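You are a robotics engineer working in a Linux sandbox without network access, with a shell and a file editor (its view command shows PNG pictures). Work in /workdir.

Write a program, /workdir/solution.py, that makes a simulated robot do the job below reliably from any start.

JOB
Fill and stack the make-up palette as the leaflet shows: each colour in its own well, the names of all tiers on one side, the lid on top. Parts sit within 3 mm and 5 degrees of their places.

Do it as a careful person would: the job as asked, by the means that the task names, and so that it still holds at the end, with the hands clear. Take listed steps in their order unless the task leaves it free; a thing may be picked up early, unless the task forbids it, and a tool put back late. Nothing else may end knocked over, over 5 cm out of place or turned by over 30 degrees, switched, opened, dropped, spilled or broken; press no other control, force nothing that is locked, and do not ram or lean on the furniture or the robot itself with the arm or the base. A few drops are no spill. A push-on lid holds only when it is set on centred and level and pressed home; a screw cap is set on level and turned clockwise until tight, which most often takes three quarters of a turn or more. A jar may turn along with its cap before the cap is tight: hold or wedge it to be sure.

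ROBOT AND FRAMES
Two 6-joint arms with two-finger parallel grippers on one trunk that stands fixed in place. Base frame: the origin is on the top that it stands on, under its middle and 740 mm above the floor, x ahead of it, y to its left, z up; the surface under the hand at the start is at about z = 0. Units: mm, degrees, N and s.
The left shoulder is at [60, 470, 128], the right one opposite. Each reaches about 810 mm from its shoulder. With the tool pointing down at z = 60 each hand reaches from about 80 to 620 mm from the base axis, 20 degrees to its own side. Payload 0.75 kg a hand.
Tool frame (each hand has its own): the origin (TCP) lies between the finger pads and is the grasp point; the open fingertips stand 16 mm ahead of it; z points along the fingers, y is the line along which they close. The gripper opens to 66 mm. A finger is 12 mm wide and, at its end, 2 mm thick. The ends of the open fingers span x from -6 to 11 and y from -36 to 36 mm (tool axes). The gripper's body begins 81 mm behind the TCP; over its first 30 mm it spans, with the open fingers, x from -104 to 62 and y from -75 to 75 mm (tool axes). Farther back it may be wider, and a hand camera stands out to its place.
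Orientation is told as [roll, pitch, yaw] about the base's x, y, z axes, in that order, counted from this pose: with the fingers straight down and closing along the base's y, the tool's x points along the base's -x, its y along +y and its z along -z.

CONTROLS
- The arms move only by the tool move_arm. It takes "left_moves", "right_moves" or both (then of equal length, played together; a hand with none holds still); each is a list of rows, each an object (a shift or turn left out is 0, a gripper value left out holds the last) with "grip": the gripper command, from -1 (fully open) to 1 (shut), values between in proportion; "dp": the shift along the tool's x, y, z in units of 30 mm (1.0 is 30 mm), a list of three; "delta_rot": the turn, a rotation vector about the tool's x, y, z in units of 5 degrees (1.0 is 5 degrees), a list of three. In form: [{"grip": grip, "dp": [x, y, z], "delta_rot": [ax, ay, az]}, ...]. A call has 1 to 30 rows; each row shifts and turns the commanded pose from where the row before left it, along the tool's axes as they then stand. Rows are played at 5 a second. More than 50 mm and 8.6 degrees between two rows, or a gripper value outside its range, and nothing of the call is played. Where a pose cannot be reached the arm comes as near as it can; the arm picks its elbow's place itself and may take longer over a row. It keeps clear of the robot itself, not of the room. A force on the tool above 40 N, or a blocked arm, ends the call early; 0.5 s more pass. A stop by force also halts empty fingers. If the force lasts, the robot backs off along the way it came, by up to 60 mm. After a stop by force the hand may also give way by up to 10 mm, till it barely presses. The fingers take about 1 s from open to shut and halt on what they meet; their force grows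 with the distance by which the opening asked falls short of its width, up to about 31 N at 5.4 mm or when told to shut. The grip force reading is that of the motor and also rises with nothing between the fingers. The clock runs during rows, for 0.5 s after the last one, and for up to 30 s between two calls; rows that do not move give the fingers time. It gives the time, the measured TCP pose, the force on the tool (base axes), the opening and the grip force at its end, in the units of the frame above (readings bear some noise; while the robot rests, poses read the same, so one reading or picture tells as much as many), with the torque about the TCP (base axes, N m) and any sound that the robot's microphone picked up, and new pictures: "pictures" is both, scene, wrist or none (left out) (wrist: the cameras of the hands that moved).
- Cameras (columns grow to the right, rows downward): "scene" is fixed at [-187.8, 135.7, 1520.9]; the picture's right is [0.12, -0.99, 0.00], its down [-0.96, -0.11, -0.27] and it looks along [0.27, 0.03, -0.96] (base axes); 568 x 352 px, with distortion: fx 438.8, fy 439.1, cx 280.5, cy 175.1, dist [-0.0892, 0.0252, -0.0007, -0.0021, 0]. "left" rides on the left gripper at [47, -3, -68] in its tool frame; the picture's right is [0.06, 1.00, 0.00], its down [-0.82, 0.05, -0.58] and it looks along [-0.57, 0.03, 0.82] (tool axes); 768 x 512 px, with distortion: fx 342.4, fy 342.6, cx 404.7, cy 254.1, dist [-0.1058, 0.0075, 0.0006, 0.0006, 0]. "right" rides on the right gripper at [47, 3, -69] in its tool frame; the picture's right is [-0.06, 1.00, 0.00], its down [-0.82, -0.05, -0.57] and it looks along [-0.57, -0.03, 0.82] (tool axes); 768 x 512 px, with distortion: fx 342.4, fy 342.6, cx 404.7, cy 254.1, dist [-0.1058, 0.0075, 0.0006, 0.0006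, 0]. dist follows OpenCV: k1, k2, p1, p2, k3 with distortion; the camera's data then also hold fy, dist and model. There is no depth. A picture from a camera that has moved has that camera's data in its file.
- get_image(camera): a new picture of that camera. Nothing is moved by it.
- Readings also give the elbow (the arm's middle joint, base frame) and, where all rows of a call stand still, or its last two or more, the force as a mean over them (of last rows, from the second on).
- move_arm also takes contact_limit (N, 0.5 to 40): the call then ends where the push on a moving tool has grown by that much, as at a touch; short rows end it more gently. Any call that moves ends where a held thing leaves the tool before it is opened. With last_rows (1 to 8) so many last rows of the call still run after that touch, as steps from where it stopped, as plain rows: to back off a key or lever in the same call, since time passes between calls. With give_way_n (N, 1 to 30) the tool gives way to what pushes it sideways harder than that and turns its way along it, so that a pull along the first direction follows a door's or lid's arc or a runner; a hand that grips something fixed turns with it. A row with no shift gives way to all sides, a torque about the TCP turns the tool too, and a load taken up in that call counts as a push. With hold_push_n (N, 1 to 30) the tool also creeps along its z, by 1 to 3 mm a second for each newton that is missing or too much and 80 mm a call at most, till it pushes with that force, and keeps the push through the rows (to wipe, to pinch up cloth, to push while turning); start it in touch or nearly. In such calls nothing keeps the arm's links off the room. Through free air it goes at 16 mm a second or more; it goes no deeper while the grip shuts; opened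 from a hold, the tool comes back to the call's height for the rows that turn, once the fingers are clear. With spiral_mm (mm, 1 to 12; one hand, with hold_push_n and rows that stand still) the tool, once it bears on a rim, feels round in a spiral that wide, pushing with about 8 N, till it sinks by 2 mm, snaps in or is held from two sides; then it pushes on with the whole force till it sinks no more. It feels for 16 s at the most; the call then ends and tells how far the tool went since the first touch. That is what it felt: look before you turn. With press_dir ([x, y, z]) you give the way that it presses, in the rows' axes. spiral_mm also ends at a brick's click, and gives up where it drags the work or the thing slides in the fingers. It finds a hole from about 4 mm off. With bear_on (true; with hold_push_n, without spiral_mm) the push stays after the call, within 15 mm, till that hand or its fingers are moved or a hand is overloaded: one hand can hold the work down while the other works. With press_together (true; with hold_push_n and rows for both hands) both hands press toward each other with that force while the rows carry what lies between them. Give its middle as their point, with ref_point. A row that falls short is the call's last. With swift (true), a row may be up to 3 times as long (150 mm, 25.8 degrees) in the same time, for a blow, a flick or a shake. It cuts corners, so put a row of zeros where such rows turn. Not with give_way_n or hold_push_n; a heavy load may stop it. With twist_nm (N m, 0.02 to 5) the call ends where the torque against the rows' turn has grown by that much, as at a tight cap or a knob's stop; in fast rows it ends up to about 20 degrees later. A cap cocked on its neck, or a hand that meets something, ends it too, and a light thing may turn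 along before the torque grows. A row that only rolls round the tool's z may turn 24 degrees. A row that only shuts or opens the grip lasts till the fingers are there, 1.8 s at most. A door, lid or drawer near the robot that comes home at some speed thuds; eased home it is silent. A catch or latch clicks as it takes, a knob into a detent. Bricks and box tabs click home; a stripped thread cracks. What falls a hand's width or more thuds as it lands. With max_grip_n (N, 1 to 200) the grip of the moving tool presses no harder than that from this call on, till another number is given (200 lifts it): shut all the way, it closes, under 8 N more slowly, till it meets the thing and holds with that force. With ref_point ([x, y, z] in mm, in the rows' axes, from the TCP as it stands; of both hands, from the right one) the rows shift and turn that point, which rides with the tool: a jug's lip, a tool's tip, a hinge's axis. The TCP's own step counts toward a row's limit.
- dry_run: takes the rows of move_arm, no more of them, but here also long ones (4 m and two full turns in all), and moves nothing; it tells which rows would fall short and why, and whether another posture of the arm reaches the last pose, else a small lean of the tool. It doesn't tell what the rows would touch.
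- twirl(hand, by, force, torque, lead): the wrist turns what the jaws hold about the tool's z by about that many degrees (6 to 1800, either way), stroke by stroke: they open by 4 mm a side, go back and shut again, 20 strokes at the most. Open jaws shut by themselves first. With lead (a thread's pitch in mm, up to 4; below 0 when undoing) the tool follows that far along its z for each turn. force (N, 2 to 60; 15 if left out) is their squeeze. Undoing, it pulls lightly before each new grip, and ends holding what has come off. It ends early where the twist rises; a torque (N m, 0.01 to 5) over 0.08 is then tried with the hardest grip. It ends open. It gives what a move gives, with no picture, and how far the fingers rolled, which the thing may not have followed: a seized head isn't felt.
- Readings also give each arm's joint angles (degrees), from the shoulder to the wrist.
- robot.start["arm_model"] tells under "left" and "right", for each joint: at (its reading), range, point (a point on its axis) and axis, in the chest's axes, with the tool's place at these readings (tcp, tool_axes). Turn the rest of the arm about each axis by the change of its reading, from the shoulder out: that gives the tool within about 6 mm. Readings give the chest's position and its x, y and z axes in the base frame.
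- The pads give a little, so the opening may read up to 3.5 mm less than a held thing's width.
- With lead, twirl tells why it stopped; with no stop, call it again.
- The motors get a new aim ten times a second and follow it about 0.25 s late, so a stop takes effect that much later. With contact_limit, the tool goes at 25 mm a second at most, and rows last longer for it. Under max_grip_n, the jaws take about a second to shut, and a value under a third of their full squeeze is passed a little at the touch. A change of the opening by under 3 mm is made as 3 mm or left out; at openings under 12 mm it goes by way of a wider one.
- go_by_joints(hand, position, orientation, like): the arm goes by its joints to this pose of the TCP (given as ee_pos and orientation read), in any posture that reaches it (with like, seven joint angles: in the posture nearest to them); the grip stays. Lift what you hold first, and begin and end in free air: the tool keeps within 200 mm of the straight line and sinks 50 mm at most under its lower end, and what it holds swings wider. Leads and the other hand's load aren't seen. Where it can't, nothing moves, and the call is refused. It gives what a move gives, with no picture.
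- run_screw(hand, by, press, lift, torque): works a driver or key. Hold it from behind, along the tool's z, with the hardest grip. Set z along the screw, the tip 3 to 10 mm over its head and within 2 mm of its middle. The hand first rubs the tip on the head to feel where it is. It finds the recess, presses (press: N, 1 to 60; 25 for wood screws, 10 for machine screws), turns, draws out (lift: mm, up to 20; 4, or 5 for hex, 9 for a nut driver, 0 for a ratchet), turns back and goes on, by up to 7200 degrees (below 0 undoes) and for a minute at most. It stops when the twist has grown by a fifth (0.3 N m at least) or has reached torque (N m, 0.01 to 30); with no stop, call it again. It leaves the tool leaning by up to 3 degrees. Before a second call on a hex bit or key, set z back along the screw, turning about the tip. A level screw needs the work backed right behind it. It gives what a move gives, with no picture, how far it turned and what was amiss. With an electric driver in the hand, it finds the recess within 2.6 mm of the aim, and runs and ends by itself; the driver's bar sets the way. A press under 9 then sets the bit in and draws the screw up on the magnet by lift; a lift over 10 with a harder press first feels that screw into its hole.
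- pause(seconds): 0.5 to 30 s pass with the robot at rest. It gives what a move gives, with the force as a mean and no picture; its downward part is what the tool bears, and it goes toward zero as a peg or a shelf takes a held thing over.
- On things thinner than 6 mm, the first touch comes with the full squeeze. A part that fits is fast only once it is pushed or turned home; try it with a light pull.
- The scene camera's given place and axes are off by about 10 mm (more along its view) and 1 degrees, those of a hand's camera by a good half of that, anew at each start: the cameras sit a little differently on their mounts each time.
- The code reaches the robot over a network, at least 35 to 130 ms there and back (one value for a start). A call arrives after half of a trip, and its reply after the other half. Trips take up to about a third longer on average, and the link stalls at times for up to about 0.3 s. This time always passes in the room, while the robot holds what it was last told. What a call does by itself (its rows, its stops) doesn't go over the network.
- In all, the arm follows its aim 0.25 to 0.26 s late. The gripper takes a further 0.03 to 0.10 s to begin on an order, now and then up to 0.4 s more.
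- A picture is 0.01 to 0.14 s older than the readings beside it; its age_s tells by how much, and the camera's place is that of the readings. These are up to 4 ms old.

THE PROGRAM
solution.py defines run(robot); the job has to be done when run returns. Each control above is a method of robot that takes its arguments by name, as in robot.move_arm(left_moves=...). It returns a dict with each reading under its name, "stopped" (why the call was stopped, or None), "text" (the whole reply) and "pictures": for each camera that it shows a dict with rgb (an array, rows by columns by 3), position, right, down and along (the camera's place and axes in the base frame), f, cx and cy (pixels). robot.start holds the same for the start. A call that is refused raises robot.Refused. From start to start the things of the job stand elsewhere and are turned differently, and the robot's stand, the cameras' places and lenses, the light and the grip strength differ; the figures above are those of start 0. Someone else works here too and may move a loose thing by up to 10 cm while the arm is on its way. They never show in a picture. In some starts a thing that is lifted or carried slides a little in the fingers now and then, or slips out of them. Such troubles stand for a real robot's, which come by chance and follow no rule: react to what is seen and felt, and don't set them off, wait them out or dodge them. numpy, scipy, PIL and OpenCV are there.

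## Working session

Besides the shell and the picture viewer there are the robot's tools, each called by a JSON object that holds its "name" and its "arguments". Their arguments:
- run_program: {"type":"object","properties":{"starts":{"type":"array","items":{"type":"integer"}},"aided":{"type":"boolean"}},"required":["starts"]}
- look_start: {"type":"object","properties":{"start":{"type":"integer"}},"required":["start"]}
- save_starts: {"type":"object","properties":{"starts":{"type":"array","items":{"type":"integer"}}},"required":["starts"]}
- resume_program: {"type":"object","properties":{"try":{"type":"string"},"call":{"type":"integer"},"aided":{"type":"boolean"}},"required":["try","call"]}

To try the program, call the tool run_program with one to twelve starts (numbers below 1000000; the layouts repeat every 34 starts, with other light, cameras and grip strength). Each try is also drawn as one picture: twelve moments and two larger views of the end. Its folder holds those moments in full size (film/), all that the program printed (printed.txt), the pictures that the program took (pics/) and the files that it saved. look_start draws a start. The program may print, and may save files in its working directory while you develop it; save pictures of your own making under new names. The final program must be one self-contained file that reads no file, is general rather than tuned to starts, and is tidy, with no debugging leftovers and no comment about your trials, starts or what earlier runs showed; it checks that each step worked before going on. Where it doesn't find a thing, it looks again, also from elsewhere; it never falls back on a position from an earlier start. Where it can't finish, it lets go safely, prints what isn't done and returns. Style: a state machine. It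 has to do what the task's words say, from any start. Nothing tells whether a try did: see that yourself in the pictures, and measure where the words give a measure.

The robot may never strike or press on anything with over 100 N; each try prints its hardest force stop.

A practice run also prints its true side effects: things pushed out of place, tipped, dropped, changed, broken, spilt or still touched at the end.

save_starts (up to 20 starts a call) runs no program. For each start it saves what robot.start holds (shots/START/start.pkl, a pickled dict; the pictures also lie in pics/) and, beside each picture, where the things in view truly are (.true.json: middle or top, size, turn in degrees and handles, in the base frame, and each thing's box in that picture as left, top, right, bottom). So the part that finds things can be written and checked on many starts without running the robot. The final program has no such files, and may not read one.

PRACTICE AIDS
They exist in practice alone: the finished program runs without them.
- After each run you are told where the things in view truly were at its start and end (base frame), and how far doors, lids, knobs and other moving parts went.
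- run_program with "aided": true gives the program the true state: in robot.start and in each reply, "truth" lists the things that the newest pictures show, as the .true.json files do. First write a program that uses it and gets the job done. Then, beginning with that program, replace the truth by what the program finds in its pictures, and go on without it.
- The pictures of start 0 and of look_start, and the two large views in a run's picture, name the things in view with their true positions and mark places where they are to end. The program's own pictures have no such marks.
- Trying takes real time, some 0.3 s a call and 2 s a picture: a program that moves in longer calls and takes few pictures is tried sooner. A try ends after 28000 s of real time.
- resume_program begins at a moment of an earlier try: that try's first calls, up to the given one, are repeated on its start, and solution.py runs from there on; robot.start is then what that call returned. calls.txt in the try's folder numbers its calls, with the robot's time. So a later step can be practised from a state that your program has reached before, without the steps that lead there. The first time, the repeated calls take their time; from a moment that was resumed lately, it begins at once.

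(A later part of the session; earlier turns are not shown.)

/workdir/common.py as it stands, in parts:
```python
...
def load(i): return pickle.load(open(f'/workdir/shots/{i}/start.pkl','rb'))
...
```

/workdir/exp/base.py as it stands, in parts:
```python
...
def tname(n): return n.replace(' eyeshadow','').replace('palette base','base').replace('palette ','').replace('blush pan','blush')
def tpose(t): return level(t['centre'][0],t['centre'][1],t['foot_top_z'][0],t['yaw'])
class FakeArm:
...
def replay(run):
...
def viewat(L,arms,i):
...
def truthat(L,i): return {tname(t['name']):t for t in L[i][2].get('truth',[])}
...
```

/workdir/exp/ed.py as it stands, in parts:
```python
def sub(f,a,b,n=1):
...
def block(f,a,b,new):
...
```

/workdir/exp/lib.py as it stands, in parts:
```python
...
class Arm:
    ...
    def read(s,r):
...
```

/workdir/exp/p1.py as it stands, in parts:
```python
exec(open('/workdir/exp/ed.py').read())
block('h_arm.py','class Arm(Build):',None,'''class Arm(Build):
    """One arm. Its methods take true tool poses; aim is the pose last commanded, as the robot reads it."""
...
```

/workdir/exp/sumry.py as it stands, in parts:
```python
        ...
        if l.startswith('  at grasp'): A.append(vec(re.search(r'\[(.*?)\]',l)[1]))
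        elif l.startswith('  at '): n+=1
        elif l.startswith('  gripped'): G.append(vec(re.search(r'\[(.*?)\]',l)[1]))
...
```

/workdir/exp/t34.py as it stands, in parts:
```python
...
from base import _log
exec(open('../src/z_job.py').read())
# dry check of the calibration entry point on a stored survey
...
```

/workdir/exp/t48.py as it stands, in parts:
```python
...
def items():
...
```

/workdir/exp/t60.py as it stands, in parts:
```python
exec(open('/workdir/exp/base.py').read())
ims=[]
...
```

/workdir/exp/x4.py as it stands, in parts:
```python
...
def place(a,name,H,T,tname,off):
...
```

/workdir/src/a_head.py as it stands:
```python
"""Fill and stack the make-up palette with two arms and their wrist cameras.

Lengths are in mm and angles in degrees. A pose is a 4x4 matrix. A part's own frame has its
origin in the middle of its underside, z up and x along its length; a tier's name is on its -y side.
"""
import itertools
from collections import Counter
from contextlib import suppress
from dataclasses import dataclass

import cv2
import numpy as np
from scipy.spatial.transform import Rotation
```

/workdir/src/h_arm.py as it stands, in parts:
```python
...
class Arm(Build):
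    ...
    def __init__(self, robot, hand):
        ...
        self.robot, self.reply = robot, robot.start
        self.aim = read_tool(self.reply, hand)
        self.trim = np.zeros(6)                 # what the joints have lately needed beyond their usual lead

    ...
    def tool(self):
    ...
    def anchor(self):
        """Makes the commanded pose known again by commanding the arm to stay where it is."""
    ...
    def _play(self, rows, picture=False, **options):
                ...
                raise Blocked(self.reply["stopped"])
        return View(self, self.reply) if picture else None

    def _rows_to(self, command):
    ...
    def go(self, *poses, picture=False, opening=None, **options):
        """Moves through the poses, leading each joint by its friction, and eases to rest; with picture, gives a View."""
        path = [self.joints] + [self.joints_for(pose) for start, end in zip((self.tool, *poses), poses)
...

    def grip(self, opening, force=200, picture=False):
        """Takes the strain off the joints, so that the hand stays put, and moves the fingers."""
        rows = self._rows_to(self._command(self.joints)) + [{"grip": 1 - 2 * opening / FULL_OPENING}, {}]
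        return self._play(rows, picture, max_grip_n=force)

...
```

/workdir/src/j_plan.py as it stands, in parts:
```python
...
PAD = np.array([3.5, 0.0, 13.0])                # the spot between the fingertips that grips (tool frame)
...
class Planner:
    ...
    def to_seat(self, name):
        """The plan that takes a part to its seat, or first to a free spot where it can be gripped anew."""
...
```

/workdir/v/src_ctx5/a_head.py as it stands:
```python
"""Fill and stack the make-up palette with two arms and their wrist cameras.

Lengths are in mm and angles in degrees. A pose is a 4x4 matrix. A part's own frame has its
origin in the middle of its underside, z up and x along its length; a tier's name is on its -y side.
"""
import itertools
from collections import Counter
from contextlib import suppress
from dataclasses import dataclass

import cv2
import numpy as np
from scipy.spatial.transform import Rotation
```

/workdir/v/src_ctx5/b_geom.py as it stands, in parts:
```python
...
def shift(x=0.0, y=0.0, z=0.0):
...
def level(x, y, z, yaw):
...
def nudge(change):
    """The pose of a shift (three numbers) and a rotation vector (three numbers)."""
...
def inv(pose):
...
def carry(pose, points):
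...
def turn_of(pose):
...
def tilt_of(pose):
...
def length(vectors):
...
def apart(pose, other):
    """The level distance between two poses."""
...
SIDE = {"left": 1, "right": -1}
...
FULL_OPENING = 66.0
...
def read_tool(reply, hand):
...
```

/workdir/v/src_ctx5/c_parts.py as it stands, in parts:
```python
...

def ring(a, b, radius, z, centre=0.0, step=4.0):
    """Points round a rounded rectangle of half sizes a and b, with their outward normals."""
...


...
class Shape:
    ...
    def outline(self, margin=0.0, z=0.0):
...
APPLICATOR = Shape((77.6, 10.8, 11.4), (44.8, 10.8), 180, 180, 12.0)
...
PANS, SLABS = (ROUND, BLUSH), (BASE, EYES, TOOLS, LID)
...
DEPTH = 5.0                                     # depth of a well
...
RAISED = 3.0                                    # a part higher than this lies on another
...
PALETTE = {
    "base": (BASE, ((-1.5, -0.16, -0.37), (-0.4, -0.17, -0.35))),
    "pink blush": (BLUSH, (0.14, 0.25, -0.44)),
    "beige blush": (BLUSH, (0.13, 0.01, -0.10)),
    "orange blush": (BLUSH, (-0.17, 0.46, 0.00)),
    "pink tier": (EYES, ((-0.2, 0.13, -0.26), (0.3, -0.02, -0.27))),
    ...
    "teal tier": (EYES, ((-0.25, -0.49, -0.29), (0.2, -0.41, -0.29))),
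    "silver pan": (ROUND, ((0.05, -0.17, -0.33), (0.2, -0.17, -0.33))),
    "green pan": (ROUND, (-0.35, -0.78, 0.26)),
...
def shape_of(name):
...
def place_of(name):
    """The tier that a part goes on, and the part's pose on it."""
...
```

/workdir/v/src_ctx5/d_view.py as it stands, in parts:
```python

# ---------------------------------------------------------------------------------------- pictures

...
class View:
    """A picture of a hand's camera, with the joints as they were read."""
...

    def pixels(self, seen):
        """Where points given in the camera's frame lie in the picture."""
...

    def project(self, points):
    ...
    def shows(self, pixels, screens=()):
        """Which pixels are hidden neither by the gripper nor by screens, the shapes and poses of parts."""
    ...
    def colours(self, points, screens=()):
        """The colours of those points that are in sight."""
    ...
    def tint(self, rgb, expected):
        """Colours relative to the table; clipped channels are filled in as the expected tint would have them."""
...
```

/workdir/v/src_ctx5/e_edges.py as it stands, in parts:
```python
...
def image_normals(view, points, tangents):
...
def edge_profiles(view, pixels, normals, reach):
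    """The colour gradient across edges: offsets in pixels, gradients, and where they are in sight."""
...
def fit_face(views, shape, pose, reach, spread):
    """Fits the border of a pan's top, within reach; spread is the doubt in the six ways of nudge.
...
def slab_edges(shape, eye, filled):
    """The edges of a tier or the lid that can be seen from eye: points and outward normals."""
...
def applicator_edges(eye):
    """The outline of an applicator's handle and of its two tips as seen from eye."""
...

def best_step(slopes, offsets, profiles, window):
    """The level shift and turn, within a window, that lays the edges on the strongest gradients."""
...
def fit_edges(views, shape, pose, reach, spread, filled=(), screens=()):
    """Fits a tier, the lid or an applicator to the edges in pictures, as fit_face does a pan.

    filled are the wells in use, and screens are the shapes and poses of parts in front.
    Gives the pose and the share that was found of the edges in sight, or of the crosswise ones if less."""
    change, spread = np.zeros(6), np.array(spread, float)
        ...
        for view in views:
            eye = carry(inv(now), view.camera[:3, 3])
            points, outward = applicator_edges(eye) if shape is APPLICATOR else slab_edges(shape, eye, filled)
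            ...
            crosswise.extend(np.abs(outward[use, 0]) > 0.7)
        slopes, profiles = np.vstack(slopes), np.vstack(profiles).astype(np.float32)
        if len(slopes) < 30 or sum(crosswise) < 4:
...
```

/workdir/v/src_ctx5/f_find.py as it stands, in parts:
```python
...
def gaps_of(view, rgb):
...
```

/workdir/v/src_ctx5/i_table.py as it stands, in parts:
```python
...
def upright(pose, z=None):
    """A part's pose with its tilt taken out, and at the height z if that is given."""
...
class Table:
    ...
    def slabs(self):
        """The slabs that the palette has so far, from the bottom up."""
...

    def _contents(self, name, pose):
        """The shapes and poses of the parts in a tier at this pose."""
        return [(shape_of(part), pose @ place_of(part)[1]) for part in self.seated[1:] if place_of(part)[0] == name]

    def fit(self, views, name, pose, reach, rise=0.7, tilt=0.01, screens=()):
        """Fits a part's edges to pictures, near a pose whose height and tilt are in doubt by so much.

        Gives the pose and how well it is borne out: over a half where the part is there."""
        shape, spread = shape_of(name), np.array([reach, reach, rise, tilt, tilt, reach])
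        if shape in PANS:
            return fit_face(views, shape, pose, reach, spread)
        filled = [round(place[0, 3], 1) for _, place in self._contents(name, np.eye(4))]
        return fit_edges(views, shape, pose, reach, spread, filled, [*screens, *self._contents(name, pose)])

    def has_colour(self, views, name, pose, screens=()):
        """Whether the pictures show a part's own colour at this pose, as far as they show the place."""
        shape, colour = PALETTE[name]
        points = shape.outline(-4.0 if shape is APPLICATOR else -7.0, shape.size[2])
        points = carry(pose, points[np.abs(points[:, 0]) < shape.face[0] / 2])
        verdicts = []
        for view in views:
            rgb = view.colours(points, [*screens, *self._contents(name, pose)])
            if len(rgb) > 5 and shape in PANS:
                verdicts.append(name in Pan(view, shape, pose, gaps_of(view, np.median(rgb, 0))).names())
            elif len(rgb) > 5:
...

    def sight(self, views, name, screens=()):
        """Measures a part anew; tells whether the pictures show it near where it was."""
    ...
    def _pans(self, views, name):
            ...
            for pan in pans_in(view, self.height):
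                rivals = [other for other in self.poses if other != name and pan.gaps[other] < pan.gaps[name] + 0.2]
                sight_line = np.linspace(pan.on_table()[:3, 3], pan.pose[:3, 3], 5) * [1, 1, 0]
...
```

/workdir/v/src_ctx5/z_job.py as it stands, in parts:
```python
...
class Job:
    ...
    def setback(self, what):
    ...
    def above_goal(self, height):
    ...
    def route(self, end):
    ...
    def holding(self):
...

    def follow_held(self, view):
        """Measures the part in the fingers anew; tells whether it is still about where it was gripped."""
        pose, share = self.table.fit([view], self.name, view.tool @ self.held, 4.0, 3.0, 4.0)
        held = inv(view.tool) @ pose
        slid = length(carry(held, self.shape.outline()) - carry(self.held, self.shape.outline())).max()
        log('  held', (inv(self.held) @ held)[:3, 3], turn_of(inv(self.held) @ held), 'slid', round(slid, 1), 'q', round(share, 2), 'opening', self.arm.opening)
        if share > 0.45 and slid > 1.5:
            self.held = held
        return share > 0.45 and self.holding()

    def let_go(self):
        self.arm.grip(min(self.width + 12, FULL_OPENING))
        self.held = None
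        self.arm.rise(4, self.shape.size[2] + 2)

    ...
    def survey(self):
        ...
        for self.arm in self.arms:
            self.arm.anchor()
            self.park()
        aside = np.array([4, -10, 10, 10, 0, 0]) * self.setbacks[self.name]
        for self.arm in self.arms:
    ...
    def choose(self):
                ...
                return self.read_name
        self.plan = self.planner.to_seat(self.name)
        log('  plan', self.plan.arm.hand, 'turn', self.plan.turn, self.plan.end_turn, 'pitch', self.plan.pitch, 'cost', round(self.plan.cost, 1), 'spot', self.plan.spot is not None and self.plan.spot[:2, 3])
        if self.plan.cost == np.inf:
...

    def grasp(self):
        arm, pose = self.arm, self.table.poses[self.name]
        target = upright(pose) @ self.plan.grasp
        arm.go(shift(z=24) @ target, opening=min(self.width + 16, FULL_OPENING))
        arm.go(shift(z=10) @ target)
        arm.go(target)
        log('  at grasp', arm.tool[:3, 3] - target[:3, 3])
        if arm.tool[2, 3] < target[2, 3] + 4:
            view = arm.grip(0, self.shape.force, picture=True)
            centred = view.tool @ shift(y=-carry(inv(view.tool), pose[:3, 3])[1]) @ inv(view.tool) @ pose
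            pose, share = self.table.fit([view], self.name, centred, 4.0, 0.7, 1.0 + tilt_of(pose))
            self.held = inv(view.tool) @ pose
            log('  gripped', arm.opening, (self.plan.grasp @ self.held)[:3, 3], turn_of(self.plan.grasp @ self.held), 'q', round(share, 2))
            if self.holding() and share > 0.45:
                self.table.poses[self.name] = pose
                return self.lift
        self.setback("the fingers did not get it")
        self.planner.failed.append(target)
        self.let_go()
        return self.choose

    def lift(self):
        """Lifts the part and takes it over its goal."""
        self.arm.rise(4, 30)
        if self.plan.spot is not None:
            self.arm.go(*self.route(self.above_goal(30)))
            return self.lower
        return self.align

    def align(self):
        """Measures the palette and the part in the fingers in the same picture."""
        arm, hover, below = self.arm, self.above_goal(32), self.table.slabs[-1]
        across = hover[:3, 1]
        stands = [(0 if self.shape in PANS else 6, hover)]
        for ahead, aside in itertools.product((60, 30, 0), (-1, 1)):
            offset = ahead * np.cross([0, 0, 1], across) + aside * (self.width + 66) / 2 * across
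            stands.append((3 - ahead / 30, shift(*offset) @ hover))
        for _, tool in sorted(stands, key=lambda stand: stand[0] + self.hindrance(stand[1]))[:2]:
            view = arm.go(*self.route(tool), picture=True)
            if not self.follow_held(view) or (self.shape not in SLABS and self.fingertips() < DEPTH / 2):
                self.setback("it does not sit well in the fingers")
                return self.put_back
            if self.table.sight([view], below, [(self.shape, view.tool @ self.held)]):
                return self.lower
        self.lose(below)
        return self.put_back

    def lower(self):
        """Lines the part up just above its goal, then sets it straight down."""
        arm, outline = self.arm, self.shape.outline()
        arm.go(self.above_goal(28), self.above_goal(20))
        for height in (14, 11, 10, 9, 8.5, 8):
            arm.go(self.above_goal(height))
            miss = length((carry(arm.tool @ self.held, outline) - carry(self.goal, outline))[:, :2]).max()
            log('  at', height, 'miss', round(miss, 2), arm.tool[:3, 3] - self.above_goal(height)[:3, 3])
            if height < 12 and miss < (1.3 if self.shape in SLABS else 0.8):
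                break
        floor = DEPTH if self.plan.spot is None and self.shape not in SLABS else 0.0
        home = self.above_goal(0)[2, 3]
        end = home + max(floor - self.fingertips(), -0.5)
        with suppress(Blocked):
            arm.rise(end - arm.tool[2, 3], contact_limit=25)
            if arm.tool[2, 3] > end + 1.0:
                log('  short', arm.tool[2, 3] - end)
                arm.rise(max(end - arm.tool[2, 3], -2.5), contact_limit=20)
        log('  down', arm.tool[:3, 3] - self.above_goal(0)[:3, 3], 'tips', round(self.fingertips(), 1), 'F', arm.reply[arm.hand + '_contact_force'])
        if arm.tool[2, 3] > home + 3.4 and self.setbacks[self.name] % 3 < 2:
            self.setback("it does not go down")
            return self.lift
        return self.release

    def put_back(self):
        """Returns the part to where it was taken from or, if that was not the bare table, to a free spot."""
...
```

View /workdir/v/a.png

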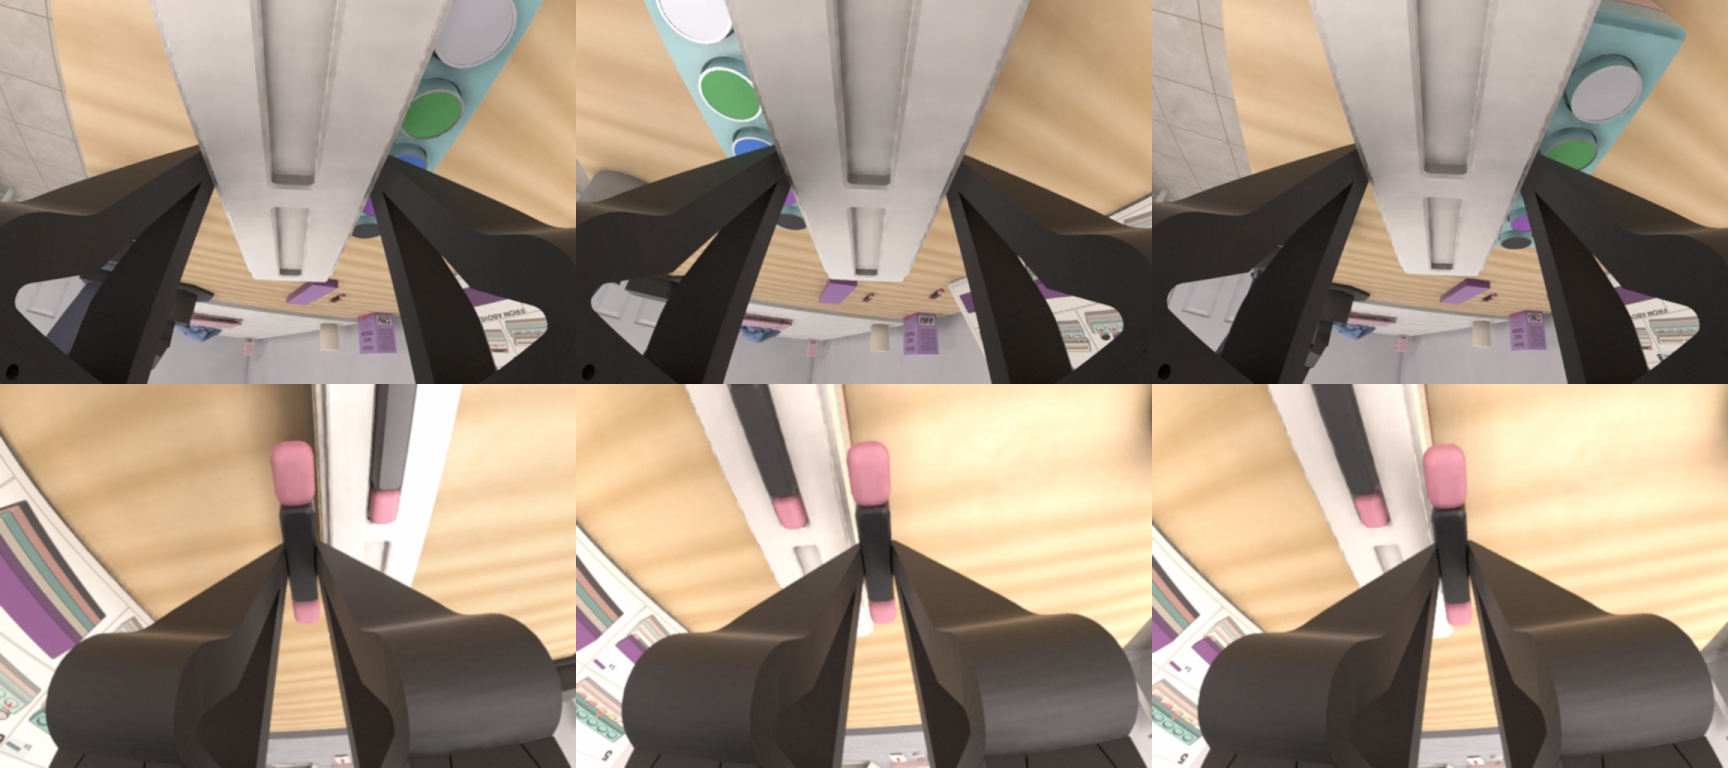

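```bash
cd /workdir && cat > exp/p2.py <<'E'
exec(open('/workdir/exp/ed.py').read())
sub('a_head.py','from contextlib import suppress\nfrom dataclasses import dataclass\n','from contextlib import suppress\nfrom copy import copy\nfrom dataclasses import dataclass\nfrom functools import lru_cache\n')
sub('c_parts.py','def ring(a, b','@lru_cache(maxsize=None)\ndef ring(a, b')
sub('c_parts.py','((0.05, -0.17, -0.33), (0.2, -0.17, -0.33))','((0.05, -0.17, -0.33), (0.7, -0.17, -0.33))')
sub('d_view.py','''    def pixels(self, seen):''','''    def moved_to(self, tool):
        """A stand-in that tells what would be in sight from another pose of the tool."""
        view = copy(self)
        view.tool, view.camera = tool, tool @ self.arm.mount
        return view

    def pixels(self, seen):''')
sub('e_edges.py','''def best_step(''','''def edges_in_sight(view, shape, pose, filled, screens):
    """The edges of a part that a picture shows: points and outward normals.

    filled are the wells in use, and screens are the shapes and poses of parts in front."""
    eye = carry(inv(pose), view.camera[:3, 3])
    points, outward = applicator_edges(eye) if shape is APPLICATOR else slab_edges(shape, eye, filled)
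    shown = view.shows(view.project(carry(pose, points)), screens)
    return points[shown], outward[shown]


def best_step(''')
sub('e_edges.py','''    filled are the wells in use, and screens are the shapes and poses of parts in front.
    Gives the pose and the share that''','''    Gives the pose and the share that''')
block('e_edges.py','            eye = carry(inv(now), view.camera[:3, 3])','        slopes, profiles = np.vstack','''            points, outward = edges_in_sight(view, shape, now, filled, screens)
            pixels, normals = image_normals(view, carry(now, points), np.cross([0, 0, 1], outward) @ now[:3, :3].T)
            slopes.append(np.transpose([((view.project(carry(now @ nudge(d), points)) - pixels) * normals).sum(1) * 10
                                        for d in np.eye(6) / 10]))
            offsets, gradients, shown = edge_profiles(view, pixels, normals, np.ceil(window * 6))
            profiles.append(np.sqrt(np.minimum(length(gradients), 2.0) * shown + 0.03))
            crosswise.extend(np.abs(outward[:, 0]) > 0.7)
''')
block('i_table.py','    def _contents(self, name, pose):','    def has_colour','''    def _contents(self, name, pose):
        """The shapes and poses of the parts in a tier at this pose."""
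        return [(shape_of(part), pose @ place_of(part)[1]) for part in self.seated[1:] if place_of(part)[0] == name]

    def _filled(self, name):
        return [round(place[0, 3], 1) for _, place in self._contents(name, np.eye(4))]

    def blindness(self, view, name, screens):
        """The cost of a picture for showing few of the near edges that tell a tier's place along its length."""
        pose = self.poses[name]
        points, outward = edges_in_sight(view, shape_of(name), pose, self._filled(name), [*screens, *self._contents(name, pose)])
        distances = length(carry(pose, points[np.abs(outward[:, 0]) > 0.7]) - view.camera[:3, 3])
        return 40 / (1 + ((120 / distances) ** 2).sum())

    def fit(self, views, name, pose, reach, rise=0.7, tilt=0.01, screens=()):
        """Fits a part's edges to pictures, near a pose whose height and tilt are in doubt by so much.

        Gives the pose and how well it is borne out: over a half where the part is there."""
        shape, spread = shape_of(name), np.array([reach, reach, rise, tilt, tilt, reach])
        if shape in PANS:
            return fit_face(views, shape, pose, reach, spread)
        return fit_edges(views, shape, pose, reach, spread, self._filled(name), [*screens, *self._contents(name, pose)])

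''')
sub('i_table.py','pan.gaps[name] + 0.2]','pan.gaps[name] + 0.35]')
E
python3 exp/p2.py && cat > exp/t61.py <<'E'
exec(open('/workdir/exp/base.py').read())
import re
log=lambda *a:None
out=[]
for run in sorted(os.path.basename(d) for d in glob.glob('runs/01[67]*')):
    L,arms=replay(run)
    for i,(n,k,r) in enumerate(L):
        if r.get('pictures') and i>40 and any(h in SIDE for h in r['pictures']):
            T=truthat(L,i); v=None
            h=[h for h in r['pictures'] if h in SIDE][0]; w=r[h+'_width']
            if not 24<w<31 and not 46<w<49: continue
            v=viewat(L,arms,i); pad=carry(v.tool,PAD)
            near=[(length(np.array(t['centre'])-pad),n) for n,t in T.items() if n in PALETTE and shape_of(n) in PANS]
            if not near or min(near)[0]>14: continue
            n=min(near)[1]; t=T[n]; pose=level(pad[0],pad[1],t['foot_top_z'][0],t['yaw']); pose,q=fit_face([v],shape_of(n),pose,4.0,np.array([4,4,1,1,1,4.]))
            rgb=np.median(v.colours(carry(pose,shape_of(n).outline(-7.0,11))),0)
            out.append((run,i,n,'grip' if 'max_grip_n' in k else 'air',rgb,v.wood))
pickle.dump(out,open('v/gripcol.pkl','wb')); print(len(out))
E
timeout 580 python3 exp/t61.py | tail -1
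```

```text
261
```

```bash
cd /workdir && cat > exp/t62.py <<'E'
exec(open('/workdir/exp/base.py').read())
O=pickle.load(open('v/gripcol.pkl','rb'))
v=View.__new__(View)
for n in PALETTE:
    if shape_of(n) in PANS:
        for kind in ('grip','air'):
            X=[]
            for run,i,m,k,rgb,wood in O:
                if m==n and k==kind: v.wood=wood; X.append(v.tint(rgb,np.reshape(PALETTE[n][1],(-1,3))[-1]))
            if X: X=np.array(X); print('%-13s'%n,kind,len(X),np.median(X,0),X.min(0),X.max(0),PALETTE[n][1] if kind=='grip' else '')
for shadow in (0,0.2,0.3,0.4):
    bad=[];M=[];G=[]
    for run,i,m,k,rgb,wood in O:
        v.wood=wood-shadow; g=gaps_of(v,rgb); riv=min((g[o],o) for o in PALETTE if shape_of(o) is shape_of(m) and o!=m)
        M.append((round(riv[0]-g[m],2),m,riv[1],k,run[4:],i)); G.append(g[m])
    print(shadow,'own gap',np.percentile(G,[50,90,100]),sorted(M)[:5])
E
timeout 580 python3 exp/t62.py
```

```text
pink blush    grip 13 [-0.22  0.31 -0.44] [-0.38  0.3  -0.44] [-0.1   0.32 -0.41] (0.14, 0.25, -0.44)
pink blush    air 14 [-0.25  0.32 -0.43] [-0.39  0.29 -0.45] [-0.18  0.32 -0.42] 
beige blush   grip 21 [-0.27  0.04 -0.06] [-0.47  0.02 -0.08] [ 0.02  0.06 -0.02] (0.13, 0.01, -0.1)
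beige blush   air 27 [-0.2   0.03 -0.06] [-0.28  0.02 -0.08] [-0.09  0.04 -0.04] 
orange blush  grip 16 [-0.54  0.54  0.03] [-0.6   0.52 -0.  ] [-0.4   0.56  0.05] (-0.17, 0.46, 0.0)
orange blush  air 16 [-0.69  0.55  0.04] [-0.74  0.52 -0.  ] [-0.45  0.57  0.06] 
cream pan     grip 5 [-0.06 -0.11 -0.15] [-0.19 -0.12 -0.17] [-0.01 -0.09 -0.13] (0.35, -0.15, -0.18)
cream pan     air 6 [-0.13 -0.11 -0.15] [-0.19 -0.11 -0.16] [-0.03 -0.09 -0.11] 
yellow pan    grip 11 [-0.63  0.06  0.86] [-0.74  0.04  0.82] [-0.46  0.08  0.95] (-0.13, 0.01, 0.81)
yellow pan    air 10 [-0.62  0.06  0.83] [-0.73  0.04  0.79] [-0.28  0.07  0.85] 
orange pan    grip 5 [-0.65  0.48  0.4 ] [-0.83  0.46  0.38] [-0.59  0.48  0.42] (-0.28, 0.42, 0.44)
orange pan    air 6 [-0.78  0.47  0.39] [-0.86  0.46  0.35] [-0.63  0.48  0.42] 
red pan       grip 5 [-1.09  0.92 -0.4 ] [-1.12  0.9  -0.42] [-0.85  0.97 -0.37] (-0.61, 0.98, -0.42)
red pan       air 5 [-1.11  0.93 -0.4 ] [-1.37  0.91 -0.41] [-1.07  0.97 -0.34] 
brown pan     grip 6 [-0.98  0.14 -0.11] [-1.23  0.14 -0.13] [-0.82  0.16 -0.08] (-0.68, 0.17, -0.09)
brown pan     air 5 [-1.09  0.14 -0.12] [-1.16  0.14 -0.12] [-0.99  0.16 -0.1 ] 
silver pan    grip 13 [ 0.09 -0.17 -0.33] [-0.01 -0.18 -0.35] [ 0.32 -0.16 -0.3 ] ((0.05, -0.17, -0.33), (0.7, -0.17, -0.33))
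silver pan    air 14 [-0.11 -0.17 -0.33] [-0.2  -0.18 -0.33] [ 0.1  -0.16 -0.3 ] 
green pan     grip 5 [-0.78 -0.76  0.27] [-0.91 -0.77  0.25] [-0.68 -0.73  0.29] (-0.35, -0.78, 0.26)
green pan     air 7 [-0.87 -0.74  0.24] [-1.03 -0.78  0.23] [-0.73 -0.74  0.29] 
blue pan      grip 12 [-0.86 -0.63 -0.91] [-0.88 -0.66 -0.93] [-0.64 -0.6  -0.86] (-0.26, -0.66, -0.89)
blue pan      air 13 [-1.04 -0.63 -0.91] [-1.07 -0.64 -0.93] [-0.75 -0.59 -0.89] 
purple pan    grip 5 [-0.7   0.33 -1.  ] [-0.81  0.32 -1.02] [-0.63  0.34 -1.  ] (-0.21, 0.35, -1.04)
purple pan    air 5 [-0.73  0.34 -1.02] [-0.83  0.32 -1.03] [-0.57  0.35 -0.99] 
black pan     grip 7 [-1.35 -0.17 -0.32] [-1.41 -0.18 -0.35] [-1.28 -0.13 -0.31] (-0.93, -0.16, -0.34)
black pan     air 9 [-1.42 -0.16 -0.33] [-1.45 -0.19 -0.36] [-1.26 -0.11 -0.3 ] 
0 own gap [1.1  1.56 2.03] [(-0.02, 'cream pan', 'silver pan', 'air', 'start8', 272), (-0.0, 'cream pan', 'silver pan', 'air', 'start8', 177), (0.0, 'cream pan', 'silver pan', 'air', 'start8', 279), (0.02, 'cream pan', 'silver pan', 'air', 'start13', 138), (0.04, 'cream pan', 'silver pan', 'grip', 'start6', 154)]
0.2 own gap [0.69 1.12 1.53] [(0.35, 'cream pan', 'silver pan', 'air', 'start13', 138), (0.35, 'cream pan', 'silver pan', 'grip', 'start6', 154), (0.36, 'cream pan', 'silver pan', 'air', 'start8', 272), (0.38, 'cream pan', 'silver pan', 'air', 'start6', 157), (0.38, 'cream pan', 'silver pan', 'air', 'start8', 279)]
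0.3 own gap [0.54 0.92 1.29] [(0.52, 'cream pan', 'silver pan', 'grip', 'start6', 154), (0.54, 'cream pan', 'silver pan', 'air', 'start13', 138), (0.55, 'cream pan', 'silver pan', 'air', 'start6', 157), (0.57, 'cream pan', 'silver pan', 'air', 'start8', 272), (0.59, 'cream pan', 'silver pan', 'air', 'start8', 177)]
0.4 own gap [0.49 0.78 1.04] [(0.66, 'cream pan', 'silver pan', 'grip', 'start6', 154), (0.68, 'cream pan', 'silver pan', 'air', 'start6', 157), (0.69, 'cream pan', 'silver pan', 'air', 'start13', 138), (0.73, 'cream pan', 'silver pan', 'air', 'start8', 272), (0.73, 'cream pan', 'silver pan', 'grip', 'start3', 121)]
```

```bash
cd /workdir && cat > exp/p3.py <<'E'
exec(open('/workdir/exp/ed.py').read())
sub('h_arm.py','''        self.aim = read_tool(self.reply, hand)
        self.trim''','''        self.aim, self.view = read_tool(self.reply, hand), None
        self.trim''')
sub('h_arm.py','''        return View(self, self.reply) if picture else None
''','''        if picture:
            self.view = View(self, self.reply)
        return self.view
''')
sub('h_arm.py','eases to rest; with picture, gives a View.','eases to rest. Gives the latest View.')
sub('i_table.py','''    def sight(self''','''    def pan_in_hand(self, view, name, pose):
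        """Which pan this is, judged in the hand's own shadow, where there is no glare."""
        shape, shaded = shape_of(name), copy(view)
        shaded.wood = view.wood - 0.4
        gaps = gaps_of(shaded, np.median(view.colours(carry(pose, shape.outline(-7.0, shape.size[2]))), 0))
        loose = [other for other in PALETTE if shape_of(other) is shape and other not in self.seated]
        return min(loose, key=lambda other: gaps[other] - 0.15 * (other == name))

    def sight(self''')
block('z_job.py','    def grasp(self):','    def lift(self):','''    def grasp(self):
        """Takes a last look from just above the part, goes down and grips it."""
        arm, name, table = self.arm, self.name, self.table
        above = shift(z=24) @ upright(table.poses[name]) @ self.plan.grasp
        if not table.sight([arm.go(above, picture=True, opening=min(self.width + 16, FULL_OPENING))], name):
            return self.lose(name)
        pose = table.poses[name]
        target = upright(pose) @ self.plan.grasp
        arm.go(target)
        log('  at grasp', arm.tool[:3, 3] - target[:3, 3])
        if arm.tool[2, 3] < target[2, 3] + 5:
            view = arm.grip(0, self.shape.force, picture=True)
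            centred = view.tool @ shift(y=-carry(inv(view.tool), pose[:3, 3])[1]) @ inv(view.tool) @ pose
            pose, share = table.fit([view], name, centred, 4.0, 0.7, 1.0 + tilt_of(pose))
            self.held = inv(view.tool) @ pose
            log('  gripped', arm.opening, (self.plan.grasp @ self.held)[:3, 3], turn_of(self.plan.grasp @ self.held), 'q', round(share, 2), 'tips', round(self.fingertips(), 1))
            if self.holding() and share > 0.45:
                table.poses[name] = pose
                return self.inspect
        self.setback("the fingers did not get it")
        self.planner.failed.append(target)
        self.let_go()
        return self.choose

    def inspect(self):
        """Makes sure that the fingers have the right part, and have it at the right height."""
        name, table, pose = self.name, self.table, self.table.poses[self.name]
        other = table.pan_in_hand(self.arm.view, name, pose) if self.shape in PANS else name
        if other != name:
            self.let_go()
            table.poses[other] = pose
            self.missing.discard(other)
            return self.lose(name)
        if pose[2, 3] < RAISED and not 3.0 < self.fingertips() < 8.0 and self.setbacks[name] % 3 < 2:
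            self.setback("the fingers are not at the right height")
            self.let_go()
            return self.grasp
        return self.lift

''')
block('z_job.py','    def align(self):','    def put_back(self):','''    def align(self):
        """Measures the palette and the part in the fingers in the same picture."""
        arm, hover, below = self.arm, self.above_goal(32), self.table.slabs[-1]
        across, beside = hover[:3, 1], (self.width + 66) / 2
        stands = []
        for ahead, aside in itertools.product((-50, 0, 40, 80), (0, -beside, beside)):
            tool = shift(*ahead * np.cross([0, 0, 1], across) + aside * across) @ hover
            blindness = self.table.blindness(arm.view.moved_to(tool), below, [(self.shape, tool @ self.held)])
            stands.append((blindness + self.hindrance(tool) + apart(tool, hover) / 30, tool))
        log('  stands', np.array([c for c, _ in stands]).round(1))
        for _, tool in sorted(stands, key=lambda stand: stand[0])[:3]:
            view = arm.go(*self.route(tool), picture=True)
            if not self.follow_held(view):
                return self.put_back
            if self.table.sight([view], below, [(self.shape, view.tool @ self.held)]):
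                return self.lower
        self.lose(below)
        return self.put_back

    def lower(self):
        """Lines the part up just above its goal, then sets it straight down."""
        arm, outline, seating = self.arm, self.shape.outline(), self.plan.spot is None
        arm.go(self.above_goal(32))
        view = arm.go(self.above_goal(13), picture=seating)
        if seating and not self.follow_held(view):
            return self.put_back
        for height in (11, 10, 9, 8):
            miss = length((carry(arm.tool @ self.held, outline) - carry(self.goal, outline))[:, :2]).max()
            log('  at', height, 'miss', round(miss, 2), arm.tool[:3, 3] - self.above_goal(0)[:3, 3])
            if miss < (3.0 if not seating else 1.5 if self.shape in SLABS else 1.0):
                break
            arm.go(self.above_goal(height))
        depth = DEPTH if seating and self.shape not in SLABS else 0.0
        rest, home = max(depth - self.fingertips(), 0.0), self.above_goal(0)[2, 3]
        with suppress(Blocked):
            for push in (0.5, 3.0, 6.0):
                arm.go(self.above_goal(rest - push), contact_limit=25)
                log('  down', arm.tool[:3, 3] - self.above_goal(0)[:3, 3], 'tips', round(self.fingertips(), 1), 'F', arm.reply[arm.hand + '_contact_force'])
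                if arm.tool[2, 3] < home + rest + 1.2:
                    break
        if arm.tool[2, 3] > home + 3.6 and self.setbacks[self.name] % 3 < 2:
            self.setback("it does not go down")
            return self.lift
        return self.release

''')
block('z_job.py','    def follow_held(self, view):','    def let_go','''    def follow_held(self, view):
        """Measures the part in the fingers anew; tells whether it can still be seated as it is held."""
        pose, share = self.table.fit([view], self.name, view.tool @ self.held, 4.0, 3.0, 4.0)
        held = inv(view.tool) @ pose
        slid = length(carry(held, self.shape.outline()) - carry(self.held, self.shape.outline())).max()
        log('  held', (inv(self.held) @ held)[:3, 3], turn_of(inv(self.held) @ held), 'slid', round(slid, 1), 'q', round(share, 2), 'opening', self.arm.opening)
        if share > 0.45 and slid > 1.5:
            self.held = held
        if share > 0.45 and self.holding() and (self.shape in SLABS or self.fingertips() > 2.0):
            return True
        self.setback("it does not sit well in the fingers")
        return False

''')
sub('z_job.py','''        self.plan = self.planner.to_seat(self.name)
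''','''        self.arm.anchor()
        self.plan = self.planner.to_seat(self.name)
''')
E
python3 exp/p3.py && sed -i "s/elif l.startswith('  at '): n+=1/elif l.startswith('  at '): n+=1/" exp/sumry.py && ./mk.sh && echo ok
```

```text
ok
```

{"name": "run_program", "arguments": {"starts": [3,8,13,14], "aided": true}}

```text
start 3: the program ran to its end; ended at 1042 s after 350 calls; force stops 0; side effects: none; picture: runs/022_start3/film.png
truly, at the start (base frame, mm): palette base middle [221.0, 118.0, 11.0], turned -5.0 degrees; pink blush pan middle [350.0, 35.0, 5.0], turned 27.0 degrees; beige blush pan middle [425.0, 81.0, 5.0], turned -172.0 degrees; orange blush pan middle [501.0, 333.0, 5.0], turned -143.0 degrees; pink palette tier middle [258.0, 502.0, 11.0], turned -75.0 degrees; yellow eyeshadow pan middle [648.0, -108.0, 6.0], turned -7.0 degrees; orange eyeshadow pan middle [265.0, 217.0, 6.0], turned 107.0 degrees; red eyeshadow pan middle [403.0, -202.0, 6.0], turned 69.0 degrees; brown eyeshadow pan middle [237.0, 355.0, 6.0], turned -171.0 degrees; teal palette tier middle [355.0, 410.0, 11.0], turned -90.0 degrees; silver eyeshadow pan middle [554.0, -157.0, 6.0], turned -122.0 degrees; green eyeshadow pan middle [137.0, 223.0, 6.0], turned 128.0 degrees; blue eyeshadow pan middle [567.0, -102.0, 6.0], turned -54.0 degrees; purple eyeshadow pan middle [454.0, 184.0, 6.0], turned 168.0 degrees; black eyeshadow pan middle [504.0, 116.0, 6.0], turned -41.0 degrees; white palette tier middle [175.0, -177.0, 11.0], turned 145.0 degrees
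truly, at the end (base frame, mm): palette base middle [221.0, 118.0, 11.0], turned -5.0 degrees; pink palette tier middle [221.0, 118.0, 27.0], turned -5.0 degrees; teal palette tier middle [222.0, 119.0, 43.0], turned -5.0 degrees; silver eyeshadow pan middle [149.0, 125.0, 54.0], turned -91.0 degrees; green eyeshadow pan middle [185.0, 122.0, 54.0], turned -27.0 degrees; blue eyeshadow pan middle [222.0, 119.0, 54.0], turned -60.0 degrees; purple eyeshadow pan middle [259.0, 116.0, 54.0], turned 134.0 degrees; black eyeshadow pan middle [295.0, 113.0, 54.0], turned 139.0 degrees; white palette tier middle [175.0, -177.0, 11.0], turned 145.0 degrees; eyeshadow applicator middle [469.0, 6.0, 5.0], turned -109.0 degrees; eyeshadow applicator middle [440.0, -90.0, 5.0], turned 155.0 degrees; palette lid middle [323.0, -135.0, 8.0], turned -92.0 degrees; face tissues box middle [700.0, -430.0, 60.0], turned -81.0 degrees
calls 350 real 897
0.05] tilt 0.0 q 0.42 False
white tier: the white tier is not where it was
CHOOSE white tier [call 349]
FINISH white tier [call 349]
Not in place: white tier, first applicator, second applicator, lid

start 8: the program ran to its end; ended at 1076 s after 400 calls; force stops 0; side effects: none; picture: runs/022_start8/film.png
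truly, at the start (base frame, mm): palette base middle [283.0, 30.0, 11.0], turned 85.0 degrees; pink blush pan middle [465.0, 53.0, 5.0], turned 49.0 degrees; beige blush pan middle [475.0, 301.0, 5.0], turned -91.0 degrees; orange blush pan middle [371.0, 150.0, 5.0], turned -12.0 degrees; pink palette tier middle [125.0, 288.0, 11.0], turned 26.0 degrees; cream eyeshadow pan middle [116.0, 23.0, 6.0], turned -86.0 degrees; yellow eyeshadow pan middle [554.0, -232.0, 6.0], turned -156.0 degrees; orange eyeshadow pan middle [424.0, 349.0, 6.0], turned 128.0 degrees; red eyeshadow pan middle [82.0, 118.0, 6.0], turned -56.0 degrees; brown eyeshadow pan middle [425.0, -301.0, 6.0], turned 52.0 degrees; teal palette tier middle [281.0, 299.0, 11.0], turned -92.0 degrees; silver eyeshadow pan middle [363.0, -438.0, 6.0], turned 145.0 degrees; green eyeshadow pan middle [373.0, 14.0, 6.0], turned -162.0 degrees; blue eyeshadow pan middle [255.0, -377.0, 6.0], turned 62.0 degrees; purple eyeshadow pan middle [196.0, 73.0, 6.0], turned 32.0 degrees; black eyeshadow pan middle [196.0, -66.0, 6.0], turned -179.0 degrees
truly, at the end (base frame, mm): palette base middle [283.0, 30.0, 11.0], turned 85.0 degrees; pink palette tier middle [283.0, 30.0, 27.0], turned 85.0 degrees; teal palette tier middle [282.0, 30.0, 43.0], turned 85.0 degrees; white palette tier middle [282.0, 30.0, 59.0], turned 85.0 degrees; eyeshadow applicator middle [286.0, 77.0, 69.0], turned 85.0 degrees; eyeshadow applicator middle [278.0, -17.0, 69.0], turned 85.0 degrees; palette lid middle [282.0, 29.0, 72.0], turned -95.0 degrees; face tissues box middle [650.0, -580.0, 60.0], turned -81.0 degrees; pen pot middle [650.0, 580.0, 50.0], turned -99.0 degrees
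calls 400 real 977
 F [1.6, 3.0, 4.7]
RELEASE lid [call 396]
CHECK lid [call 398]
  check [ 0.52 -0.68  0.02] tilt 0.6 high 1.0 q 0.87 TRUE?
CHOOSE lid [call 399]
FINISH lid [call 399]
The palette is filled and closed.

start 13: the program ran to its end; ended at 508 s after 184 calls; force stops 0; side effects: none; picture: runs/022_start13/film.png
truly, at the start (base frame, mm): palette base middle [149.0, 226.0, 11.0], turned -66.0 degrees; pink blush pan middle [440.0, 247.0, 5.0], turned 1.0 degrees; beige blush pan middle [359.0, 100.0, 5.0], turned -142.0 degrees; orange blush pan middle [534.0, 434.0, 5.0], turned 29.0 degrees; pink palette tier middle [271.0, 370.0, 11.0], turned -93.0 degrees; cream eyeshadow pan middle [186.0, 364.0, 6.0], turned -43.0 degrees; yellow eyeshadow pan middle [124.0, -70.0, 6.0], turned -14.0 degrees; orange eyeshadow pan middle [391.0, 459.0, 6.0], turned 70.0 degrees; red eyeshadow pan middle [392.0, 10.0, 6.0], turned 143.0 degrees; brown eyeshadow pan middle [248.0, 228.0, 6.0], turned -100.0 degrees; teal palette tier middle [450.0, 542.0, 11.0], turned 3.0 degrees; silver eyeshadow pan middle [425.0, -54.0, 6.0], turned 129.0 degrees; green eyeshadow pan middle [298.0, 161.0, 6.0], turned 84.0 degrees; blue eyeshadow pan middle [352.0, 295.0, 6.0], turned 87.0 degrees; purple eyeshadow pan middle [383.0, 379.0, 6.0], turned -155.0 degrees; black eyeshadow pan middle [278.0, 91.0, 6.0], turned 155.0 degrees
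truly, at the end (base frame, mm): palette base middle [149.0, 227.0, 11.0], turned -66.0 degrees; pink palette tier middle [150.0, 227.0, 27.0], turned -66.0 degrees; teal palette tier middle [150.0, 226.0, 43.0], turned -66.0 degrees; silver eyeshadow pan middle [425.0, -54.0, 6.0], turned 129.0 degrees; green eyeshadow pan middle [298.0, 161.0, 6.0], turned 84.0 degrees; blue eyeshadow pan middle [352.0, 295.0, 6.0], turned 87.0 degrees; purple eyeshadow pan middle [383.0, 379.0, 6.0], turned -155.0 degrees; black eyeshadow pan middle [278.0, 91.0, 6.0], turned 155.0 degrees; white palette tier middle [255.0, -129.0, 11.0], turned -88.0 degrees; eyeshadow applicator middle [435.0, -262.0, 5.0], turned 100.0 degrees; eyeshadow applicator middle [554.0, -145.0, 5.0], turned -72.0 degrees; palette lid middle [343.0, -238.0, 8.0], turned -81.0 degrees; face tissues box middle [700.0, -430.0, 60.0], turned -81.0 degrees
calls 184 real 474
t inf spot False
silver pan: it is out of reach
FINISH silver pan [call 183]
Not in place: silver pan, green pan, blue pan, purple pan, black pan, white tier, first applicator, second applicator, lid

start 14: the program ran to its end; ended at 978 s after 372 calls; force stops 10, the hardest at 61 N; side effects: none; picture: runs/022_start14/film.png
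truly, at the start (base frame, mm): palette base middle [332.0, -59.0, 11.0], turned -89.0 degrees; pink blush pan middle [455.0, -38.0, 5.0], turned 27.0 degrees; beige blush pan middle [456.0, 299.0, 5.0], turned -79.0 degrees; orange blush pan middle [467.0, 25.0, 5.0], turned -179.0 degrees; pink palette tier middle [110.0, 265.0, 11.0], turned -129.0 degrees; cream eyeshadow pan middle [157.0, -102.0, 6.0], turned -159.0 degrees; yellow eyeshadow pan middle [217.0, -60.0, 6.0], turned 54.0 degrees; orange eyeshadow pan middle [381.0, 202.0, 6.0], turned 15.0 degrees; red eyeshadow pan middle [435.0, -128.0, 6.0], turned 31.0 degrees; brown eyeshadow pan middle [310.0, 81.0, 6.0], turned 11.0 degrees; teal palette tier middle [279.0, 219.0, 11.0], turned -104.0 degrees; silver eyeshadow pan middle [458.0, -456.0, 6.0], turned -41.0 degrees; green eyeshadow pan middle [198.0, 31.0, 6.0], turned -92.0 degrees; blue eyeshadow pan middle [372.0, 78.0, 6.0], turned -51.0 degrees; purple eyeshadow pan middle [469.0, 123.0, 6.0], turned 171.0 degrees; black eyeshadow pan middle [477.0, -290.0, 6.0], turned -39.0 degrees
truly, at the end (base frame, mm): palette base middle [332.0, -58.0, 11.0], turned -89.0 degrees; pink palette tier middle [331.0, -57.0, 27.0], turned -89.0 degrees; teal palette tier middle [331.0, -57.0, 43.0], turned -89.0 degrees; green eyeshadow pan middle [330.0, -20.0, 54.0], turned 103.0 degrees; blue eyeshadow pan middle [331.0, -57.0, 54.0], turned 58.0 degrees; purple eyeshadow pan middle [331.0, -93.0, 54.0], turned -115.0 degrees; black eyeshadow pan middle [331.0, -130.0, 54.0], turned 167.0 degrees; white palette tier middle [331.0, -57.0, 59.0], turned -89.0 degrees; eyeshadow applicator middle [483.0, -197.0, 5.0], turned -150.0 degrees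; eyeshadow applicator middle [276.0, -123.0, 5.0], turned 93.0 degrees; palette lid middle [307.0, -332.0, 8.0], turned -101.0 degrees; pen pot middle [700.0, 530.0, 50.0], turned -99.0 degrees; face tissues box middle [700.0, -630.0, 60.0], turned -81.0 degrees
calls 372 real 927
ommanded pose is now the measured one)
RECOVER first applicator [call 370]
CHOOSE first applicator [call 371]
FINISH first applicator [call 371]
Not in place: first applicator, second applicator, lid
```

```bash
cd /workdir && python3 exp/sumry.py 022
```

```text
022_start13 calls 183 relays 0
   CHOOSE@182 silver pan: it is out of reach
   FINISH@183 Not in place: silver pan, green pan, blue pan, purple pan, black pan, white tier, first applicator, second app
022_start14 calls 371 relays 0
   APPROACH@110 cream pan: its neighbours have moved
   INSPECT@178 brown pan: the fingers are not at the right height
   INSPECT@183 brown pan: the fingers are not at the right height
   ~silver pan@223 held [-0.2   0.26  0.71] [ 4.04 -4.04  0.09] slid 2.1 q 0.42 opening 25.9
   ALIGN@223 silver pan: it does not sit well in the fingers
   ~silver pan@240 held [ 2.2  1.  -2.7] [ 6.71 -3.27  0.13] slid 5.1 q 0.47 opening 25.9
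   ~silver pan@242 held [-1.89 -0.51  2.03] [-3.37  0.17  0.01] slid 3.4 q 0.47 opening 25.9
   LIFT@313 white tier: a move ended early (stopped in row 7 (right hand): the held thing left the tool; the commanded pos
   RECOVER@314 white tier: the white tier is not where it was
   GRASP@333 first applicator: a move ended early (stopped in row 4 (right hand): the force on the tool passed its limit at
   GRASP@337 first applicator: a move ended early (stopped in row 3 (right hand): the force on the tool passed its limit at
   GRASP@341 first applicator: a move ended early (stopped in row 3 (right hand): the force on the tool passed its limit at
   GRASP@345 first applicator: a move ended early (stopped in row 3 (right hand): the force on the tool passed its limit at
   GRASP@349 first applicator: a move ended early (stopped in row 3 (right hand): the force on the tool passed its limit at
   GRASP@353 first applicator: a move ended early (stopped in row 3 (right hand): the force on the tool passed its limit at
   GRASP@357 first applicator: a move ended early (stopped in row 3 (right hand): the force on the tool passed its limit at
   GRASP@361 first applicator: a move ended early (stopped in row 3 (right hand): the force on the tool passed its limit at
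   GRASP@365 first applicator: a move ended early (stopped in row 3 (right hand): the force on the tool passed its limit at
   GRASP@369 first applicator: a move ended early (stopped in row 3 (right hand): the force on the tool passed its limit at
   FINISH@371 Not in place: first applicator, second applicator, lid
022_start3 calls 349 relays 0
   INSPECT@115 yellow pan: the fingers are not at the right height
   INSPECT@120 yellow pan: the fingers are not at the right height
   ALIGN@126 yellow pan: it does not sit well in the fingers
   INSPECT@168 red pan: the fingers are not at the right height
   ~brown pan@188 held [-0.93 -0.15  3.07] [-0.1  -1.26 -0.01] slid 3.5 q 0.64 opening 25.7
   ~brown pan@189 held [ 0.83  0.18 -3.03] [ 0.13  1.29 -0.  ] slid 3.4 q 0.61 opening 25.7
   ~silver pan@219 held [ 1.81 -0.12 -1.9 ] [-3.03 -0.26  0.  ] slid 3.2 q 0.56 opening 25.7
   ~blue pan@250 held [1.2  1.03 1.76] [ 0.09  0.06 -0.01] slid 2.4 q 0.64 opening 25.7
   ALIGN@250 blue pan: it does not sit well in the fingers
   READ_NAME@303 white tier: the white tier is not where it was
   READ_NAME@306 white tier: the white tier is not where it was
   READ_NAME@311 white tier: the white tier is not where it was
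   READ_NAME@316 white tier: the white tier is not where it was
   READ_NAME@321 white tier: the white tier is not where it was
   READ_NAME@326 white tier: the white tier is not where it was
   READ_NAME@331 white tier: the white tier is not where it was
   READ_NAME@336 white tier: the white tier is not where it was
   READ_NAME@341 white tier: the white tier is not where it was
   READ_NAME@346 white tier: the white tier is not where it was
   FINISH@349 Not in place: white tier, first applicator, second applicator, lid
022_start8 calls 399 relays 0
   INSPECT@46 pink blush: the fingers are not at the right height
   INSPECT@51 pink blush: the fingers are not at the right height
   ~brown pan@177 held [-1.51 -0.2   1.32] [-0.9  -0.05 -0.  ] slid 2.2 q 0.67 opening 26.0
   ~silver pan@210 held [ 2.15 -0.31 -1.38] [-4.22 -3.58 -0.09] slid 3.5 q 0.53 opening 25.8
   ~silver pan@211 held [-1.55 -0.15  1.14] [ 0.1  -1.18  0.01] slid 2.1 q 0.5 opening 25.8
   ~second applicator@316 held [ 0.99 -0.05 -1.61] [ 0.28 -2.37 -0.39] slid 3.4 q 0.73 opening 10.0
   ALIGN@316 second applicator: the white tier is not where it was
   ~second applicator@336 held [ 0.86 -0.22 -1.37] [-0.08 -1.88  0.11] slid 2.8 q 0.69 opening 10.0
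   ALIGN@336 second applicator: the white tier is not where it was
   ~second applicator@356 held [ 0.66  0.19 -0.93] [ 0.89 -1.43 -0.54] slid 2.1 q 0.71 opening 10.0
   ALIGN@356 second applicator: the white tier is not where it was
   ~second applicator@376 held [ 0.72 -0.13 -1.21] [ 0.21 -1.54  0.05] slid 2.4 q 0.67 opening 10.4
   ~lid@392 held [ 1.71 -0.   -0.53] [0.15 0.34 0.05] slid 2.1 q 0.87 opening 53.6
   FINISH@399 The palette is filled and closed.
at grasp 74 xy [0.58 1.2  1.7 ] z [-4.62 -1.71 -0.51  0.4   1.05]
gripped 74 xy [0.41 1.09 3.2 ] z [-1.75 -0.49  0.66  1.88  5.24]
down 78 xy [0.5  1.01 2.59] z [-1.14 -0.24  0.69  2.18  4.5 ]
stages [ 0 57 14  3  4] slid [0.4 2.1 3.4]
```

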